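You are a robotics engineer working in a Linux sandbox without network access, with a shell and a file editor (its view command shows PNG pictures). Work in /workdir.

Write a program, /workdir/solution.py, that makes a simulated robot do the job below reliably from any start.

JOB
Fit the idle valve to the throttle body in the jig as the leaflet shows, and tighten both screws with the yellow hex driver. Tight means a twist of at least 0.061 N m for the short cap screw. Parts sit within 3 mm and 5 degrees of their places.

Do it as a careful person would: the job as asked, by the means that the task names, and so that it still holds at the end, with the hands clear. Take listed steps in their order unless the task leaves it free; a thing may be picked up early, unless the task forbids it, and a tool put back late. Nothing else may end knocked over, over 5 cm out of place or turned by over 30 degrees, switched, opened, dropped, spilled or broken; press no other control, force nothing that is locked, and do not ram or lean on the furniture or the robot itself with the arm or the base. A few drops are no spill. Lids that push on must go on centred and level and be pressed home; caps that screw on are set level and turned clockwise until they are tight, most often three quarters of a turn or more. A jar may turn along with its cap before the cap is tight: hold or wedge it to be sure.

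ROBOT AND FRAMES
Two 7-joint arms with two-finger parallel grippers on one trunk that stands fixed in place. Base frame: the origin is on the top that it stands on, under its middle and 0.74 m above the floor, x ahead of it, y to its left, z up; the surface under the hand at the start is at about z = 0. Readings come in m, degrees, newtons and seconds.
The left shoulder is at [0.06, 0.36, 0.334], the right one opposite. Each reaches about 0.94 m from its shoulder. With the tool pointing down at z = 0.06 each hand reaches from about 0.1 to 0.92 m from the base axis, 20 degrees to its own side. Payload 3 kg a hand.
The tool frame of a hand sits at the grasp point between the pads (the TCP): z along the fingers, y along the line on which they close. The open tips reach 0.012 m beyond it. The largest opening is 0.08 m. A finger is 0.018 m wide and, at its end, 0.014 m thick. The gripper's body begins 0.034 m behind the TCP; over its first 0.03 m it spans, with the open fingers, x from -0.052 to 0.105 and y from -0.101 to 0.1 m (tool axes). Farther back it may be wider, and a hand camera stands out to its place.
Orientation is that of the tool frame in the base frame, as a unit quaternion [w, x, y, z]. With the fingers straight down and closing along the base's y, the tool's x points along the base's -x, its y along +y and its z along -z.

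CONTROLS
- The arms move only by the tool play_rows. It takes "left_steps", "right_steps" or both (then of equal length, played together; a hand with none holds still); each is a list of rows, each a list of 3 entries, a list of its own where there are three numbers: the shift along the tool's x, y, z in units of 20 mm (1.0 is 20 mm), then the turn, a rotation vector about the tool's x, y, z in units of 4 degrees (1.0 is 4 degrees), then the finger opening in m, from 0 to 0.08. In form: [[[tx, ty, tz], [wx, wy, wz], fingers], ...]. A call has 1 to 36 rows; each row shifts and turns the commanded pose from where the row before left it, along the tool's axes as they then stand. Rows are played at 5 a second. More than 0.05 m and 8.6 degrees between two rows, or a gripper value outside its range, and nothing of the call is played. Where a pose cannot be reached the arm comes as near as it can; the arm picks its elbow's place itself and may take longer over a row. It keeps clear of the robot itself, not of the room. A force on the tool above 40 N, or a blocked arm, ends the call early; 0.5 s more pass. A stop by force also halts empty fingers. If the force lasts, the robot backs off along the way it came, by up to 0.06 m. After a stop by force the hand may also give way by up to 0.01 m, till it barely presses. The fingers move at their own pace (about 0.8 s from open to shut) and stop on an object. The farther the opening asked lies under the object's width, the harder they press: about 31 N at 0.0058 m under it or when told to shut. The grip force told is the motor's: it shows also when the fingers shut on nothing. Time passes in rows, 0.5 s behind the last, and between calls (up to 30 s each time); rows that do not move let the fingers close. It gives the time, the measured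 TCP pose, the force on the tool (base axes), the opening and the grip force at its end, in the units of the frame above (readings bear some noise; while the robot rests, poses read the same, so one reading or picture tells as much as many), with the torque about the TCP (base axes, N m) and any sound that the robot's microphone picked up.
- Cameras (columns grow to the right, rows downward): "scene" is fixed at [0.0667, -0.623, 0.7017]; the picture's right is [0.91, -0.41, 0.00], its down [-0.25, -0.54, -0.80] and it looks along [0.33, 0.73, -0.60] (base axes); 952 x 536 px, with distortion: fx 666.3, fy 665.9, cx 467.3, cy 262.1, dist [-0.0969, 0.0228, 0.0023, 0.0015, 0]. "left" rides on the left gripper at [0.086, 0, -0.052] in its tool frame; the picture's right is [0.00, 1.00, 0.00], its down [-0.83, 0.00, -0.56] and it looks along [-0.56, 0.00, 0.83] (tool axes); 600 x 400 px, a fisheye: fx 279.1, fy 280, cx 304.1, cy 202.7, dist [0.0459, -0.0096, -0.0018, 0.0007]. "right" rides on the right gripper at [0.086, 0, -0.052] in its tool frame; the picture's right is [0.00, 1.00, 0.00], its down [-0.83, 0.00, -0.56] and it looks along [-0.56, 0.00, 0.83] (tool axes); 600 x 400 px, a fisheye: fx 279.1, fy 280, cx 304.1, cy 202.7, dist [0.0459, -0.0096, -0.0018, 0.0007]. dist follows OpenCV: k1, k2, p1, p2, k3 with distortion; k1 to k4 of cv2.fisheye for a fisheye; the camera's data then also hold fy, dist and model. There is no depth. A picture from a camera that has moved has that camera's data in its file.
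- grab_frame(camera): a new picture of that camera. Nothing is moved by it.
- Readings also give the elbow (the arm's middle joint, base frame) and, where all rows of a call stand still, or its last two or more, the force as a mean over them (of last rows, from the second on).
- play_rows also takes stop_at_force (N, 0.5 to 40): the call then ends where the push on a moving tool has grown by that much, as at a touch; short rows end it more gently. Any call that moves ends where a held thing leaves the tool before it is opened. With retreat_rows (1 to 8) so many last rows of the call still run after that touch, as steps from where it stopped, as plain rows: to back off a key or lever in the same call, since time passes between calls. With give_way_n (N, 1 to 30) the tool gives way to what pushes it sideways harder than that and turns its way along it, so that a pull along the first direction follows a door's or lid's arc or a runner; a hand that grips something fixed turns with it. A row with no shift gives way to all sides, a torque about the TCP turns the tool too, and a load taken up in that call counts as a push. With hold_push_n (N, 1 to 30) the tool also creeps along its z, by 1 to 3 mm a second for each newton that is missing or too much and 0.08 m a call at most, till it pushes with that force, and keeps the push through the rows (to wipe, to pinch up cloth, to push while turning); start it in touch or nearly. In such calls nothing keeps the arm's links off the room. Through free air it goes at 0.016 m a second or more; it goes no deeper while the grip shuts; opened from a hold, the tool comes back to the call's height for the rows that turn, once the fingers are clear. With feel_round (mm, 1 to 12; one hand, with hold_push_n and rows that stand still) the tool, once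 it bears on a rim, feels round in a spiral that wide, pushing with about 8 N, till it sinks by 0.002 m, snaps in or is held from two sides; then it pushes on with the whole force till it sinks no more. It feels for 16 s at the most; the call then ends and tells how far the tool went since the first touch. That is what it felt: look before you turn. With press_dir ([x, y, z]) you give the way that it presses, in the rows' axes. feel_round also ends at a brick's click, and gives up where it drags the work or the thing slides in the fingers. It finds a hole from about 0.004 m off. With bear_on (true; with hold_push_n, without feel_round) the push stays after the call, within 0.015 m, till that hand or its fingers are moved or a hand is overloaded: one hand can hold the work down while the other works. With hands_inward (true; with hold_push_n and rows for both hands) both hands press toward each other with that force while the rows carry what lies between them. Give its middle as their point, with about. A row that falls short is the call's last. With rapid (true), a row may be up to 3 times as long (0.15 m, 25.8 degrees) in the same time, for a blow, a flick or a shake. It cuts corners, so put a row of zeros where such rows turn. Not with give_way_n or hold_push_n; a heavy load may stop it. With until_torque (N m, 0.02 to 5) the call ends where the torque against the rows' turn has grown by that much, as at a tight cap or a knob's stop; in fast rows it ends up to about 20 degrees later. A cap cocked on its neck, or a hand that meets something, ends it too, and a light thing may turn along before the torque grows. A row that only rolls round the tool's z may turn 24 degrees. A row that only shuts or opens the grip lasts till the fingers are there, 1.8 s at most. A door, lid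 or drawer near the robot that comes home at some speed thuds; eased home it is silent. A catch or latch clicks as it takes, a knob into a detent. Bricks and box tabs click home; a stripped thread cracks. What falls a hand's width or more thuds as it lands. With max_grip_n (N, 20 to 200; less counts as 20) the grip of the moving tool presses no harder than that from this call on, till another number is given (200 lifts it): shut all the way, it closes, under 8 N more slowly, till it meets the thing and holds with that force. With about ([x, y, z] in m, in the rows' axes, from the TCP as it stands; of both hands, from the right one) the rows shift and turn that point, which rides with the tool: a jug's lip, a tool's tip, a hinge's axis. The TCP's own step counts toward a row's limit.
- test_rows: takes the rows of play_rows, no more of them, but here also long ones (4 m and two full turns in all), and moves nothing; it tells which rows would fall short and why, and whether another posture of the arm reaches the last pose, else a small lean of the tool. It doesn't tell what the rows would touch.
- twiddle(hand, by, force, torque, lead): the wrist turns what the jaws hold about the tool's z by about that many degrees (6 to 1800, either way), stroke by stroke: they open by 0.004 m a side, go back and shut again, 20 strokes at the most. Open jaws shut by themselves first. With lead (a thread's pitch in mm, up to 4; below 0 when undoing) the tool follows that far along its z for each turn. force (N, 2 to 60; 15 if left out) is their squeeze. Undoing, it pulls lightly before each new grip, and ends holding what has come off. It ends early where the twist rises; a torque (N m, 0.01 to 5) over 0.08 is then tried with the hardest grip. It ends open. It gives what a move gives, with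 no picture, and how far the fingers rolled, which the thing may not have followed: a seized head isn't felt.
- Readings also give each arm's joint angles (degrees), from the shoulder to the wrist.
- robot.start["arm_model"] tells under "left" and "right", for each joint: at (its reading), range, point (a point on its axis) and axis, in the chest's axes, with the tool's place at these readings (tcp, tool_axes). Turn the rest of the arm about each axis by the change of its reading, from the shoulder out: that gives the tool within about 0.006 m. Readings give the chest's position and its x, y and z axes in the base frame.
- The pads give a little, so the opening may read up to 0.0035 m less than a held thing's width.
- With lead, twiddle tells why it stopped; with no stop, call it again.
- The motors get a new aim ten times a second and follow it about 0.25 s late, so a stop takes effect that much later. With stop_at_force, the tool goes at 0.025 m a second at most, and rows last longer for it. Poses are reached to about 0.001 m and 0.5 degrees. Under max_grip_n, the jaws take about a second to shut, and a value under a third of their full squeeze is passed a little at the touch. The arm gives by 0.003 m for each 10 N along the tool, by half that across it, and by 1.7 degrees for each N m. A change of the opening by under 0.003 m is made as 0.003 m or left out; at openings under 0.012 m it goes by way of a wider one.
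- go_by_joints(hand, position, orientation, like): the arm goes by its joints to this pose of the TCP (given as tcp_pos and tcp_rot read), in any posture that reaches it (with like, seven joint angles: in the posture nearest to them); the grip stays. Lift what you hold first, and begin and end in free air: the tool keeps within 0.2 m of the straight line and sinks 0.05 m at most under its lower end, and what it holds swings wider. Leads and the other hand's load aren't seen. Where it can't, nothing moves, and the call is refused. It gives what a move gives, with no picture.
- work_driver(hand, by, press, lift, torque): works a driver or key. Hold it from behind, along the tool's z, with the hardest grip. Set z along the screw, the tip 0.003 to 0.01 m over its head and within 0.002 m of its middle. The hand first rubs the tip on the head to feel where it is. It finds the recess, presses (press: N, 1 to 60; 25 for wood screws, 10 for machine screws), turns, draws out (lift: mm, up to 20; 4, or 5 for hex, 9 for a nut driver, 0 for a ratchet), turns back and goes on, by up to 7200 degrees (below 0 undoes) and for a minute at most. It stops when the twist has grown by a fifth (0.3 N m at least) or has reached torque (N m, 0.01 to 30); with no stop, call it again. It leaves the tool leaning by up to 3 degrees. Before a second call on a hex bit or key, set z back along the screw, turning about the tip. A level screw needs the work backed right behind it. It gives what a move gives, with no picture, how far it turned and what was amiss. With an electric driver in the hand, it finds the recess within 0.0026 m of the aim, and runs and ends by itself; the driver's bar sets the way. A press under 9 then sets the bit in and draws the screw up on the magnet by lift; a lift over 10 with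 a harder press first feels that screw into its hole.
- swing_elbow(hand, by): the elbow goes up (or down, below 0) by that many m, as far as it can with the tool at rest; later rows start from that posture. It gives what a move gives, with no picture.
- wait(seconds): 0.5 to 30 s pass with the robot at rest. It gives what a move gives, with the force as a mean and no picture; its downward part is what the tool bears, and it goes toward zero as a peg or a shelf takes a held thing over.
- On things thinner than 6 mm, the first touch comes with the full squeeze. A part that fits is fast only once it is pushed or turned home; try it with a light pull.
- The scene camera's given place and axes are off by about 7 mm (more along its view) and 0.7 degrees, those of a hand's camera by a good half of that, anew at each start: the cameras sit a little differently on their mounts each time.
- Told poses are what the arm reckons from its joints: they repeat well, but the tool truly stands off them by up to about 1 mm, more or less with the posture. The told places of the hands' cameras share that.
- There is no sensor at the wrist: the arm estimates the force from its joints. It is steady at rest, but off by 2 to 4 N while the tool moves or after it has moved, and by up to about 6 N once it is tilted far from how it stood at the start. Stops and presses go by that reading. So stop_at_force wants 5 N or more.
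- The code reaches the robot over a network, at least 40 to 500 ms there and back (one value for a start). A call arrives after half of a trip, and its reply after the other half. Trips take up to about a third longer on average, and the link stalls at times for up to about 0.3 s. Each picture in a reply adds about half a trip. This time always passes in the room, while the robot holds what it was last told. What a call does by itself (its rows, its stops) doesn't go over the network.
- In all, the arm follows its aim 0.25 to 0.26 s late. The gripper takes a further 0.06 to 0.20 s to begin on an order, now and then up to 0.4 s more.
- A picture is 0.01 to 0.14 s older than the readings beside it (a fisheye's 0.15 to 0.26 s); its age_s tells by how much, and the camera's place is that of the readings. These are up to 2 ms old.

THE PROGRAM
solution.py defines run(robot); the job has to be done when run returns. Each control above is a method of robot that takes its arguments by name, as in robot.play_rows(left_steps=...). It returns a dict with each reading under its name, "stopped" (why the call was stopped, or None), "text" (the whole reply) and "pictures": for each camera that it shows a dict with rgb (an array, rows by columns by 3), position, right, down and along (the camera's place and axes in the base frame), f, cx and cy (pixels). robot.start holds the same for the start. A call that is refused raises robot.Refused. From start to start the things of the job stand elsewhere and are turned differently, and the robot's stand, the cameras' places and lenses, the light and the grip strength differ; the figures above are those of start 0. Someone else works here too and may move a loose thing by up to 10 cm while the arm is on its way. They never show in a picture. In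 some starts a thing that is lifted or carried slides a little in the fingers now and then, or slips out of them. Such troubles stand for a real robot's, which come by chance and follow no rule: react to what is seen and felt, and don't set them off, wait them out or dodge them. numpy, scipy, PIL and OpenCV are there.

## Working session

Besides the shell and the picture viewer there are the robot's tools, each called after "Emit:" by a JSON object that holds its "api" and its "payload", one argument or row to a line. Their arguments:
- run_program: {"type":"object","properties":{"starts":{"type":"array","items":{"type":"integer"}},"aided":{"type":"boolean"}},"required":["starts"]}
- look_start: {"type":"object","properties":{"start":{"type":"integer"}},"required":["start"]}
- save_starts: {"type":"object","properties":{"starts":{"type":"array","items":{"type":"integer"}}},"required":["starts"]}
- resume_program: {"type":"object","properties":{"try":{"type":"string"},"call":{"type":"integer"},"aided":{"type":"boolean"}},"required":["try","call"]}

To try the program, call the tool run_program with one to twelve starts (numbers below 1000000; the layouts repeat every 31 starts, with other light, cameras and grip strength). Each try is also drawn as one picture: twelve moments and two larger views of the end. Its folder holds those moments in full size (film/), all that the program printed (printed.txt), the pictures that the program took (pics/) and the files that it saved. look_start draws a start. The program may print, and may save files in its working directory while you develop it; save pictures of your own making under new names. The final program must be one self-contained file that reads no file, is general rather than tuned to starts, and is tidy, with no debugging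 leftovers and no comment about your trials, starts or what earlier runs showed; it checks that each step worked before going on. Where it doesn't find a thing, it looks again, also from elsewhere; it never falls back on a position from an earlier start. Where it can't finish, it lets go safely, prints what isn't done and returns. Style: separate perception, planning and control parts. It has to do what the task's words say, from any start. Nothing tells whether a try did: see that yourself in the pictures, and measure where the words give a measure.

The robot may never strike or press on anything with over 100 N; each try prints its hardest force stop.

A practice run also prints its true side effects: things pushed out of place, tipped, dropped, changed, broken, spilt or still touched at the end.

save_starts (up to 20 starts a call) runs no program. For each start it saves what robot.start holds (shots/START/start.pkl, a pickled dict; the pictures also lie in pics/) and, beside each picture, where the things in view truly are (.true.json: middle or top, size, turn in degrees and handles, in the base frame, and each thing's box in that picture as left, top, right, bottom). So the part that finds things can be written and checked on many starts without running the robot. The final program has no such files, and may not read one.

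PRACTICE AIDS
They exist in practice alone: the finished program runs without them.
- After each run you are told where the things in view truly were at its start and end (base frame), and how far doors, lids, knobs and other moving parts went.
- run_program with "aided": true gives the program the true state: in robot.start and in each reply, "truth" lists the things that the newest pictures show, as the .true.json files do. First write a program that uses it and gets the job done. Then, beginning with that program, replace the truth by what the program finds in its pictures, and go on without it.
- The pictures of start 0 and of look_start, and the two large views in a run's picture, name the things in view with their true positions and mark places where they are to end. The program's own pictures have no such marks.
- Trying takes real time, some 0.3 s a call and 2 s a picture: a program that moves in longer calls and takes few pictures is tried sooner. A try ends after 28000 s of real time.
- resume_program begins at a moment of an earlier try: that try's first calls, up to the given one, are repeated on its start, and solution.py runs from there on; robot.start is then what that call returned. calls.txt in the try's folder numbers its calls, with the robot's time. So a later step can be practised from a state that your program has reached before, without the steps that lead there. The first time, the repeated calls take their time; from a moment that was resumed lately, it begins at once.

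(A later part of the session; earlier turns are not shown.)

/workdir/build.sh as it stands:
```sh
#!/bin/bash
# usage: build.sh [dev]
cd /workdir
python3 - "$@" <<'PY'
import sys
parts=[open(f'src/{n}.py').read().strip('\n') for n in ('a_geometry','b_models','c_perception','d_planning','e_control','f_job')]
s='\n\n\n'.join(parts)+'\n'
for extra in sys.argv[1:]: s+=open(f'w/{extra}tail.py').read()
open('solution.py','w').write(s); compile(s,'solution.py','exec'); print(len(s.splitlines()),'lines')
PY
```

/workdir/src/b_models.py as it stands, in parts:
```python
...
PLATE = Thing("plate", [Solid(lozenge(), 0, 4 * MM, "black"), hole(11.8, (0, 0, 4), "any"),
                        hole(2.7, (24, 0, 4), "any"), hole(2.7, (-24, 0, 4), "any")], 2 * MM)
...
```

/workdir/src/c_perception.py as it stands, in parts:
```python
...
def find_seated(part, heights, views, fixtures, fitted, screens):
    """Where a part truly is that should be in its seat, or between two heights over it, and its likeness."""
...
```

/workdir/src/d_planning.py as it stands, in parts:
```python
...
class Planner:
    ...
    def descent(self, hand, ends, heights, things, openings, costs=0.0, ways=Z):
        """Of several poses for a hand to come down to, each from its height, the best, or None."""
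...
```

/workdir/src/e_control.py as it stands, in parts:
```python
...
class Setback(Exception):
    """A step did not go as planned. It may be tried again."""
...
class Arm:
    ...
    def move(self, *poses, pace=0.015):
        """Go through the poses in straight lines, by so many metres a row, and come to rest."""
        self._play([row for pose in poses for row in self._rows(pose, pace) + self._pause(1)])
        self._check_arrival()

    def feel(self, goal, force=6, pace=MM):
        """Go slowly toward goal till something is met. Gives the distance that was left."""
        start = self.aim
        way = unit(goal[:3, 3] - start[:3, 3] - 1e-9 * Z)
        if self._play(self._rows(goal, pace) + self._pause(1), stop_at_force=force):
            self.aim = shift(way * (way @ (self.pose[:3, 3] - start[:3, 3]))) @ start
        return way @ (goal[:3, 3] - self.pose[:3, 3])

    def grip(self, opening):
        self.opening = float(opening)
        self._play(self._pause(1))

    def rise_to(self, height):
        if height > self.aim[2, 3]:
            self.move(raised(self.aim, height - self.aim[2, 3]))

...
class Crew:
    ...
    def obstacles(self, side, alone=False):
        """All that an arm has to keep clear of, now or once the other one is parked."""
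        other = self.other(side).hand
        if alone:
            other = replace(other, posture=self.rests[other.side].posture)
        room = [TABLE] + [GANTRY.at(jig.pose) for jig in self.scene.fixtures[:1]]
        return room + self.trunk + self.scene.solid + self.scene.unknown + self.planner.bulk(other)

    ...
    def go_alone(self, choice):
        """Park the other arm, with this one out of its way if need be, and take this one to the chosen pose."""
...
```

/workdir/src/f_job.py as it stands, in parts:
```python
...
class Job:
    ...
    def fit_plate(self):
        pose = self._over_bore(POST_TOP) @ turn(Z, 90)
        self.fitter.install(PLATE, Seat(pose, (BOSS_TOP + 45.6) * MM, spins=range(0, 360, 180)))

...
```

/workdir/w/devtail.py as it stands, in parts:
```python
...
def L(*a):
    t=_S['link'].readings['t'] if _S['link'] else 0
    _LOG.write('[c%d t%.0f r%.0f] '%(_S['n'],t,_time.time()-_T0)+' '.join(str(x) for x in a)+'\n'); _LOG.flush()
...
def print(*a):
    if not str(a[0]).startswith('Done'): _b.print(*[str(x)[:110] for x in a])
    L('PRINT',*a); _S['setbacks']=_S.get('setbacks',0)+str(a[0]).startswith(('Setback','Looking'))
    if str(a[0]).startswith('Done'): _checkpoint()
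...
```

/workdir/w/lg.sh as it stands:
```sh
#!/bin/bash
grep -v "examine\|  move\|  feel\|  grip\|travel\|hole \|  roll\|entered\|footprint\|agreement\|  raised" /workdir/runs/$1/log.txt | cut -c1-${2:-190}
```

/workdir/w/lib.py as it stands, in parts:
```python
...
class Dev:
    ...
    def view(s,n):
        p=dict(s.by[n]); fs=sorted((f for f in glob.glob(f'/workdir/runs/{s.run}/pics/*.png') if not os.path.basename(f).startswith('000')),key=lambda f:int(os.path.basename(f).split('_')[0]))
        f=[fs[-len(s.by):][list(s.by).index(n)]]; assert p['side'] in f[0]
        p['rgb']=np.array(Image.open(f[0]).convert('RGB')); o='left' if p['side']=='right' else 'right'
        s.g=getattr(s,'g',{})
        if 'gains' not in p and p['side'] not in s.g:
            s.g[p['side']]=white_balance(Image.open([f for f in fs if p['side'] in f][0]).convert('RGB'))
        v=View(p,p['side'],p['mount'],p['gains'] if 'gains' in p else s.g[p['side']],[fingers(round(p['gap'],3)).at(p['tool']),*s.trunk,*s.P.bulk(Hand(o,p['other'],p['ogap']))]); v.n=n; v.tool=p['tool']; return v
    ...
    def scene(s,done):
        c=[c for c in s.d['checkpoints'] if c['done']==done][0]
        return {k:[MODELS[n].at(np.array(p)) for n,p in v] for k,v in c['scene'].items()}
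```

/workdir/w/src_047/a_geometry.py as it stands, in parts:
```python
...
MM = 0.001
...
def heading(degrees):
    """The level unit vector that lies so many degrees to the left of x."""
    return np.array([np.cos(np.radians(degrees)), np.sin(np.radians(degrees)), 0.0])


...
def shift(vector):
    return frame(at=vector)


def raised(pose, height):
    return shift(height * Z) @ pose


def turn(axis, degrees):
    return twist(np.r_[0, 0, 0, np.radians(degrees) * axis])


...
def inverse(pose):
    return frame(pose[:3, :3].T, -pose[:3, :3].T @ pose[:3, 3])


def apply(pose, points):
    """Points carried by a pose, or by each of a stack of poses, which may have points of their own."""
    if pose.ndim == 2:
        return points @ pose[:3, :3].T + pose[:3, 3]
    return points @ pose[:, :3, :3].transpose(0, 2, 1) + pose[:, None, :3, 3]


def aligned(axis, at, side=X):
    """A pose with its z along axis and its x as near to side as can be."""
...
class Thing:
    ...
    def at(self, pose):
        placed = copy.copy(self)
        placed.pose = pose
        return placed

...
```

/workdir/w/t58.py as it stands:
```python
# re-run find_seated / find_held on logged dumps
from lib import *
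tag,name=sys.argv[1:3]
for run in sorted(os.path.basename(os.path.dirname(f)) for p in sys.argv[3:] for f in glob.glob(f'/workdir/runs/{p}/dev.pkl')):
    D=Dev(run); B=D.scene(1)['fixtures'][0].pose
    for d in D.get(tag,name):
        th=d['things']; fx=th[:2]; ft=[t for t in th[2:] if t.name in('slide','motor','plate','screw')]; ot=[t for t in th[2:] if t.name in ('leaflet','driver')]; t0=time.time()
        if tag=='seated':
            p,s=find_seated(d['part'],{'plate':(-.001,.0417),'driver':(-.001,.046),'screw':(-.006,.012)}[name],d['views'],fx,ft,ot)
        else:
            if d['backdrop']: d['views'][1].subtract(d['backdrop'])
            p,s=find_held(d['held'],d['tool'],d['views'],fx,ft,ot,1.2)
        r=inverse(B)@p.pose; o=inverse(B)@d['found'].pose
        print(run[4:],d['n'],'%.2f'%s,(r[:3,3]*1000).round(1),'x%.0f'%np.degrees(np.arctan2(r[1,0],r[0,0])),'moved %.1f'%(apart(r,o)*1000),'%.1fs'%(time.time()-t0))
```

```bash
cd /workdir/w; python3 - <<'EOF'
from lib import *
D=Dev('047_start41'); sc=D.scene(3); B=sc['fixtures'][0].pose
for ns in ((247,249),(334,336),(501,503)):
    p,s=find_seated(PLATE.at(raised(B,.1054)@turn(Z,90)),(-.001,.0417),[D.view(n) for n in ns],sc['fixtures'],sc['fitted'],sc['others']); r=inverse(B)@p.pose
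    print(ns,'%.2f'%s,(r[:3,3]*1000).round(1),'x%.0f'%np.degrees(np.arctan2(r[1,0],r[0,0])))
EOF
cat > hack1.py <<'EOF'
# practice only: turn the seated plate with a finger, and later let go of the driver over the table
def _turn_plate(job=job):
    arm=job.crew.arms['right']; B=job.scene.bench; arm.grip(0)
    ends=[aligned(-Z,apply(B,np.array([.028,-.034,.1175])),heading(h)) for h in range(0,360,30)]
    c=job.crew.planner.descent(arm.hand,ends,.08,job.crew.obstacles('right',alone=True),.002)
    job.crew.go_alone(c); arm.feel(c.poses[1],pace=5*MM); arm.feel(shift(-.022*X)@c.poses[1],pace=2*MM); arm.move(c.poses[1]); arm.rise_to(c.poses[0][2,3])
    L('HACK plate turned'); job.fit_plate()
_oldput=job.put_in_screws
def _put(job=job,_turn_plate=_turn_plate,_oldput=_oldput):
    del job.put_in_screws; _turn_plate(); _oldput()
job.put_in_screws=_put
_oldtake=job._take_driver
def _take(job=job,_oldtake=_oldtake):
    del job._take_driver; arm=_oldtake(); arm.move(shift(np.array([-.05,-.09,-.03]))@arm.aim); arm.load=None; arm.grip(.06); arm.rise_to(.3)
    L('HACK driver dropped'); raise Setback('hack')
job._take_driver=_take
EOF
python3 mkresume.py 047_start43 4 && python3 mkresume.py 047_start43 4 $(python3 mkresume.py 047_start43 4 | awk '{print $4}') '' hack1.py && cd .. && ./build.sh dev resume
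```

```text
(247, 249) 0.59 [  0.3  -0.4 105.2] x90
(334, 336) 0.56 [ -0.2  -0.6 105.4] x74
(501, 503) 0.46 [ -0.4   0.1 104.5] x56
resume at call 233
resume at call 233
2560 lines
```

```bash
cd /workdir && wc -l src/* solution.py && cat w/hack1.py && cat build.sh
```

```text
   305 src/a_geometry.py
   127 src/b_models.py
   453 src/c_perception.py
   550 src/d_planning.py
   264 src/e_control.py
   721 src/f_job.py
  2560 solution.py
  4980 total
# practice only: turn the seated plate with a finger, and later let go of the driver over the table
def _turn_plate(job=job):
    arm=job.crew.arms['right']; B=job.scene.bench; arm.grip(0)
    ends=[aligned(-Z,apply(B,np.array([.028,-.034,.1175])),heading(h)) for h in range(0,360,30)]
    c=job.crew.planner.descent(arm.hand,ends,.08,job.crew.obstacles('right',alone=True),.002)
    job.crew.go_alone(c); arm.feel(c.poses[1],pace=5*MM); arm.feel(shift(-.022*X)@c.poses[1],pace=2*MM); arm.move(c.poses[1]); arm.rise_to(c.poses[0][2,3])
    L('HACK plate turned'); job.fit_plate()
_oldput=job.put_in_screws
def _put(job=job,_turn_plate=_turn_plate,_oldput=_oldput):
    del job.put_in_screws; _turn_plate(); _oldput()
job.put_in_screws=_put
_oldtake=job._take_driver
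def _take(job=job,_oldtake=_oldtake):
    del job._take_driver; arm=_oldtake(); arm.move(shift(np.array([-.05,-.09,-.03]))@arm.aim); arm.load=None; arm.grip(.06); arm.rise_to(.3)
    L('HACK driver dropped'); raise Setback('hack')
job._take_driver=_take
#!/bin/bash
# usage: build.sh [dev]
cd /workdir
python3 - "$@" <<'PY'
import sys
parts=[open(f'src/{n}.py').read().strip('\n') for n in ('a_geometry','b_models','c_perception','d_planning','e_control','f_job')]
s='\n\n\n'.join(parts)+'\n'
for extra in sys.argv[1:]: s+=open(f'w/{extra}tail.py').read()
open('solution.py','w').write(s); compile(s,'solution.py','exec'); print(len(s.splitlines()),'lines')
PY
```

Emit:
{"api": "resume_program", "payload": {
  "try": "047_start43",
  "call": 233
}}

```text
start 43: the program ran to its end; ended at 1787 s after 660 calls; force stops 0; side effects: none; picture: runs/054_start43/film.png
truly, at the start (base frame, m): valve slide middle [0.191, -0.138, 0.012], turned 8.0 degrees; stepper motor middle [0.389, -0.325, 0.03], turned 11.0 degrees; retaining plate middle [0.29, -0.025, 0.016], turned -90.0 degrees; short cap screw middle [0.33, -0.528, 0.003], turned -164.0 degrees; short cap screw middle [0.245, -0.259, 0.003], turned 136.0 degrees; small hex driver middle [0.4, -0.485, 0.08], turned -90.0 degrees; idle valve leaflet middle [0.598, -0.146, 0.133], turned -73.0 degrees
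truly, at the end (base frame, m): stepper motor middle [0.36, -0.225, 0.117], turned 53.0 degrees; retaining plate middle [0.36, -0.225, 0.107], turned -90.0 degrees; short cap screw middle [0.36, -0.249, 0.108], turned -19.0 degrees; short cap screw middle [0.36, -0.201, 0.108], turned 57.0 degrees
The plate is not home in its seat.
Looking for the screw again.
Moving the screw to the open table first.
Setback with the screw: it slipped out of the fingers
Looking for the screw again.
Setback with the driver: hack
Looking for the driver again.
Setback with the driver: it slipped out of the fingers
Looking for the driver again.
Setback with the driver: no hand gets at it
Looking for the driver again.
Setback with the driver: no hand gets at it
Looking for the driver again.
Setback with the driver: no hand gets at it
Looking for the driver again.
Setback with the driver: no hand gets at it
Looking for the driver again.
Setback with the driver: no hand gets at it
Looking for the driver again.
Setback with the driver: no hand gets at it
Looking for the driver again.
DEV CAP
steps 5 calls 891 pics 180 t 1787 real 1384
```

```bash
cd /workdir && w/lg.sh 054_start43 170 | grep -v '^ *$' | tail -70
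```

```text
[c453 t908 r619] REFUSED right [-5.9, -14.2, -1.7, 158.2, 14.2, 59.5, 20.2] [-4.6, -2.7, -0.1, 151.6, 44.5, 76.4, -154.1] other [15.0, -55.0, -55.0, 135.0, -45.0, 95.0, -
[c465 t929 r639] held screw like 0.43 views 2 at [ -0.77 -24.32 121.2 ] ax[ 0.2 -0.  57.3] x120 change [0.04 0.05 0.02 0.01 0.02 0.01] 1.0s
[c479 t953 r657] seated plate like 0.59 at [  0.6   -0.16 104.94] ax[ 0.5  0.3 57.3] x89 1.5s
[c484 t960 r663] seated screw like 0.57 at [  0.03 -24.1   98.01] ax[-0.  -0.1 57.3] x-0 0.4s
[c488 t965 r668] seated screw like 0.54 at [ 0.09 24.09 98.09] ax[-0.2 -0.3 57.3] x0 0.4s
[c488 t965 r668] PRINT Done: putting in the screws.
[c495 t976 r676] seated driver like 0.70 at [  40.24 -260.22    4.68] ax[ 0.   0.2 57.3] x90 0.7s
[c495 t976 r676] plan driver ('right', 'cost 3.1', 'open 39', 'grip', array([ -0. ,   0. , 124.5]), 'lean -0', 'tilt 0', 'pickcost 1.8') 0s
[c499 t985 r681] last look [-0.39  0.01  0.  ] like 0.62
[c509 t1003 r692] HACK driver dropped
[c509 t1003 r692] PRINT Setback with the driver: hack
[c517 t1015 r701] seated driver like 0.00 at [  38.84 -256.92   42.25] ax[-0.3 -0.4 57.3] x74 0.6s
[c517 t1015 r701] PRINT Looking for the driver again.
[c545 t1057 r736] stock [('driver', [405.0, -569.0, 14.0])] 6s
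[c549 t1069 r755] inspect driver [ -30.55 -339.98   13.48] ax[57.1 -4.2  0.8] x86 19s
[c549 t1069 r756] plan driver ('right', 'cost 3.6', 'open 43', 'grip', array([78.62,  0.  , 89.82]), 'lean 42', 'tilt 47', 'pickcost 1.7') 1s
[c553 t1089 r765] last look [-0.04  1.13  0.  ] like 0.67
[c560 t1101 r773] seat [  0.  70. 110.] ax[-0.  -0.  57.3] x135 cost 1.9 0s
[c572 t1121 r793] held driver like 0.50 views 2 at [ -0.29  71.71 110.64] ax[-0.3  0.1 57.3] x135 change [ 1.18 -0.74  0.66 -0.08  0.27  0.36] 1.1s
[c573 t1124 r796] seat [  40. -260.    4.] ax[-0.  -0.  57.3] x90 cost 1.6 0s
[c592 t1159 r826] held driver like 0.44 views 2 at [  40.71 -257.19   62.18] ax[-0.6 -0.9 57.3] x90 change [ 1.74 -0.66  0.01 -0.62 -0.72  0.26] 1.3s
[c609 t1198 r853] seated driver like 0.65 at [  40.31 -260.8     4.94] ax[-0.4  1.7 57.3] x107 0.6s
[c615 t1206 r861] seated plate like 0.63 at [  0.52  -0.18 104.39] ax[ 3.6 -0.6 57.2] x90 1.6s
[c620 t1214 r868] seated screw like 0.57 at [  0.02 -24.28  98.07] ax[-0.   0.2 57.3] x0 0.4s
[c624 t1219 r873] seated screw like 0.54 at [ 0.1  24.14 97.99] ax[-0.2 -0.5 57.3] x1 0.4s
[c631 t1231 r881] seated driver like 0.66 at [  40.18 -260.72    4.74] ax[-0.4  1.6 57.3] x106 0.6s
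[c631 t1231 r882] plan driver ('right', 'cost 3.2', 'open 39', 'grip', array([ -0. ,   0. , 124.5]), 'lean -0', 'tilt 0', 'pickcost 1.8') 0s
[c635 t1239 r886] last look [-0.97  1.19  0.  ] like 0.65
[c642 t1251 r893] seat [ -0.   -24.1  118.34] ax[-0.  -0.  57.3] x60 cost 1.1 0s
[c643 t1252 r895] STOP go_by_joints stopped (right hand): the held thing left the tool; the commanded pose is now the measured one
[c643 t1252 r895] PRINT Setback with the driver: it slipped out of the fingers
[c650 t1262 r902] seated driver like 0.00 at [  39.64 -260.25    4.01] ax[ 0.1  0.6 57.3] x116 0.6s
[c650 t1262 r902] PRINT Looking for the driver again.
[c678 t1306 r939] stock [('driver', [478.0, -141.0, 15.0])] 5s
[c682 t1317 r959] inspect driver [174.39 -59.9   13.94] ax[-21.3  53.2   0.3] x-158 20s
[c682 t1317 r959] plan driver None 0s
[c682 t1317 r967] PRINT Setback with the driver: no hand gets at it
[c690 t1350 r984] seated driver like 0.00 at [  38.89 -260.49   46.34] ax[-0.3 -0.1 57.3] x95 0.6s
[c690 t1350 r985] PRINT Looking for the driver again.
[c718 t1391 r1020] stock [('driver', [479.0, -141.0, 14.0])] 5s
[c722 t1401 r1039] inspect driver [173.73 -57.45  13.83] ax[-22.   52.9   1.5] x-157 19s
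[c722 t1401 r1039] plan driver None 0s
[c722 t1401 r1047] PRINT Setback with the driver: no hand gets at it
[c730 t1432 r1063] seated driver like 0.00 at [  40.15 -259.95    2.99] ax[ 0.  -0.3 57.3] x85 0.6s
[c730 t1432 r1063] PRINT Looking for the driver again.
[c758 t1476 r1104] stock [('driver', [507.0, -207.0, 13.0])] 5s
[c762 t1486 r1124] inspect driver [174.61 -59.31  13.82] ax[-21.3  53.2   0.7] x-158 19s
[c762 t1486 r1124] plan driver None 0s
[c762 t1486 r1133] PRINT Setback with the driver: no hand gets at it
[c770 t1520 r1149] seated driver like 0.00 at [  40.09 -260.17    4.92] ax[ 0.2  0.1 57.3] x112 0.6s
[c770 t1520 r1149] PRINT Looking for the driver again.
[c798 t1564 r1185] stock [('driver', [479.0, -141.0, 14.0])] 5s
[c802 t1574 r1204] inspect driver [174.89 -59.65  13.83] ax[-21.6  53.1   0.6] x-158 19s
[c802 t1574 r1204] plan driver None 0s
[c802 t1574 r1214] PRINT Setback with the driver: no hand gets at it
[c810 t1611 r1233] seated driver like 0.00 at [  39.83 -260.95    4.44] ax[ 0.4  0.2 57.3] x117 0.6s
[c810 t1611 r1233] PRINT Looking for the driver again.
[c838 t1655 r1267] stock [('driver', [479.0, -141.0, 14.0])] 5s
[c842 t1665 r1286] inspect driver [174.01 -59.15  13.95] ax[-21.5  53.1   0.8] x-158 18s
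[c842 t1665 r1286] plan driver None 0s
[c842 t1665 r1295] PRINT Setback with the driver: no hand gets at it
[c850 t1699 r1311] seated driver like 0.00 at [  37.94 -261.59   34.04] ax[-0.3 -0.1 57.3] x63 0.6s
[c850 t1699 r1311] PRINT Looking for the driver again.
[c878 t1741 r1343] stock [('driver', [479.0, -141.0, 14.0])] 5s
[c882 t1752 r1360] inspect driver [174.04 -59.61  13.94] ax[-21.4  53.1   0.6] x-158 17s
[c882 t1752 r1360] plan driver None 0s
[c882 t1752 r1369] PRINT Setback with the driver: no hand gets at it
[c890 t1784 r1383] seated driver like 0.00 at [  40.07 -259.36    4.58] ax[-0.   0.5 57.3] x104 0.6s
[c890 t1784 r1383] PRINT Looking for the driver again.
[c891 t1787 r1384] END NoneType: None
```

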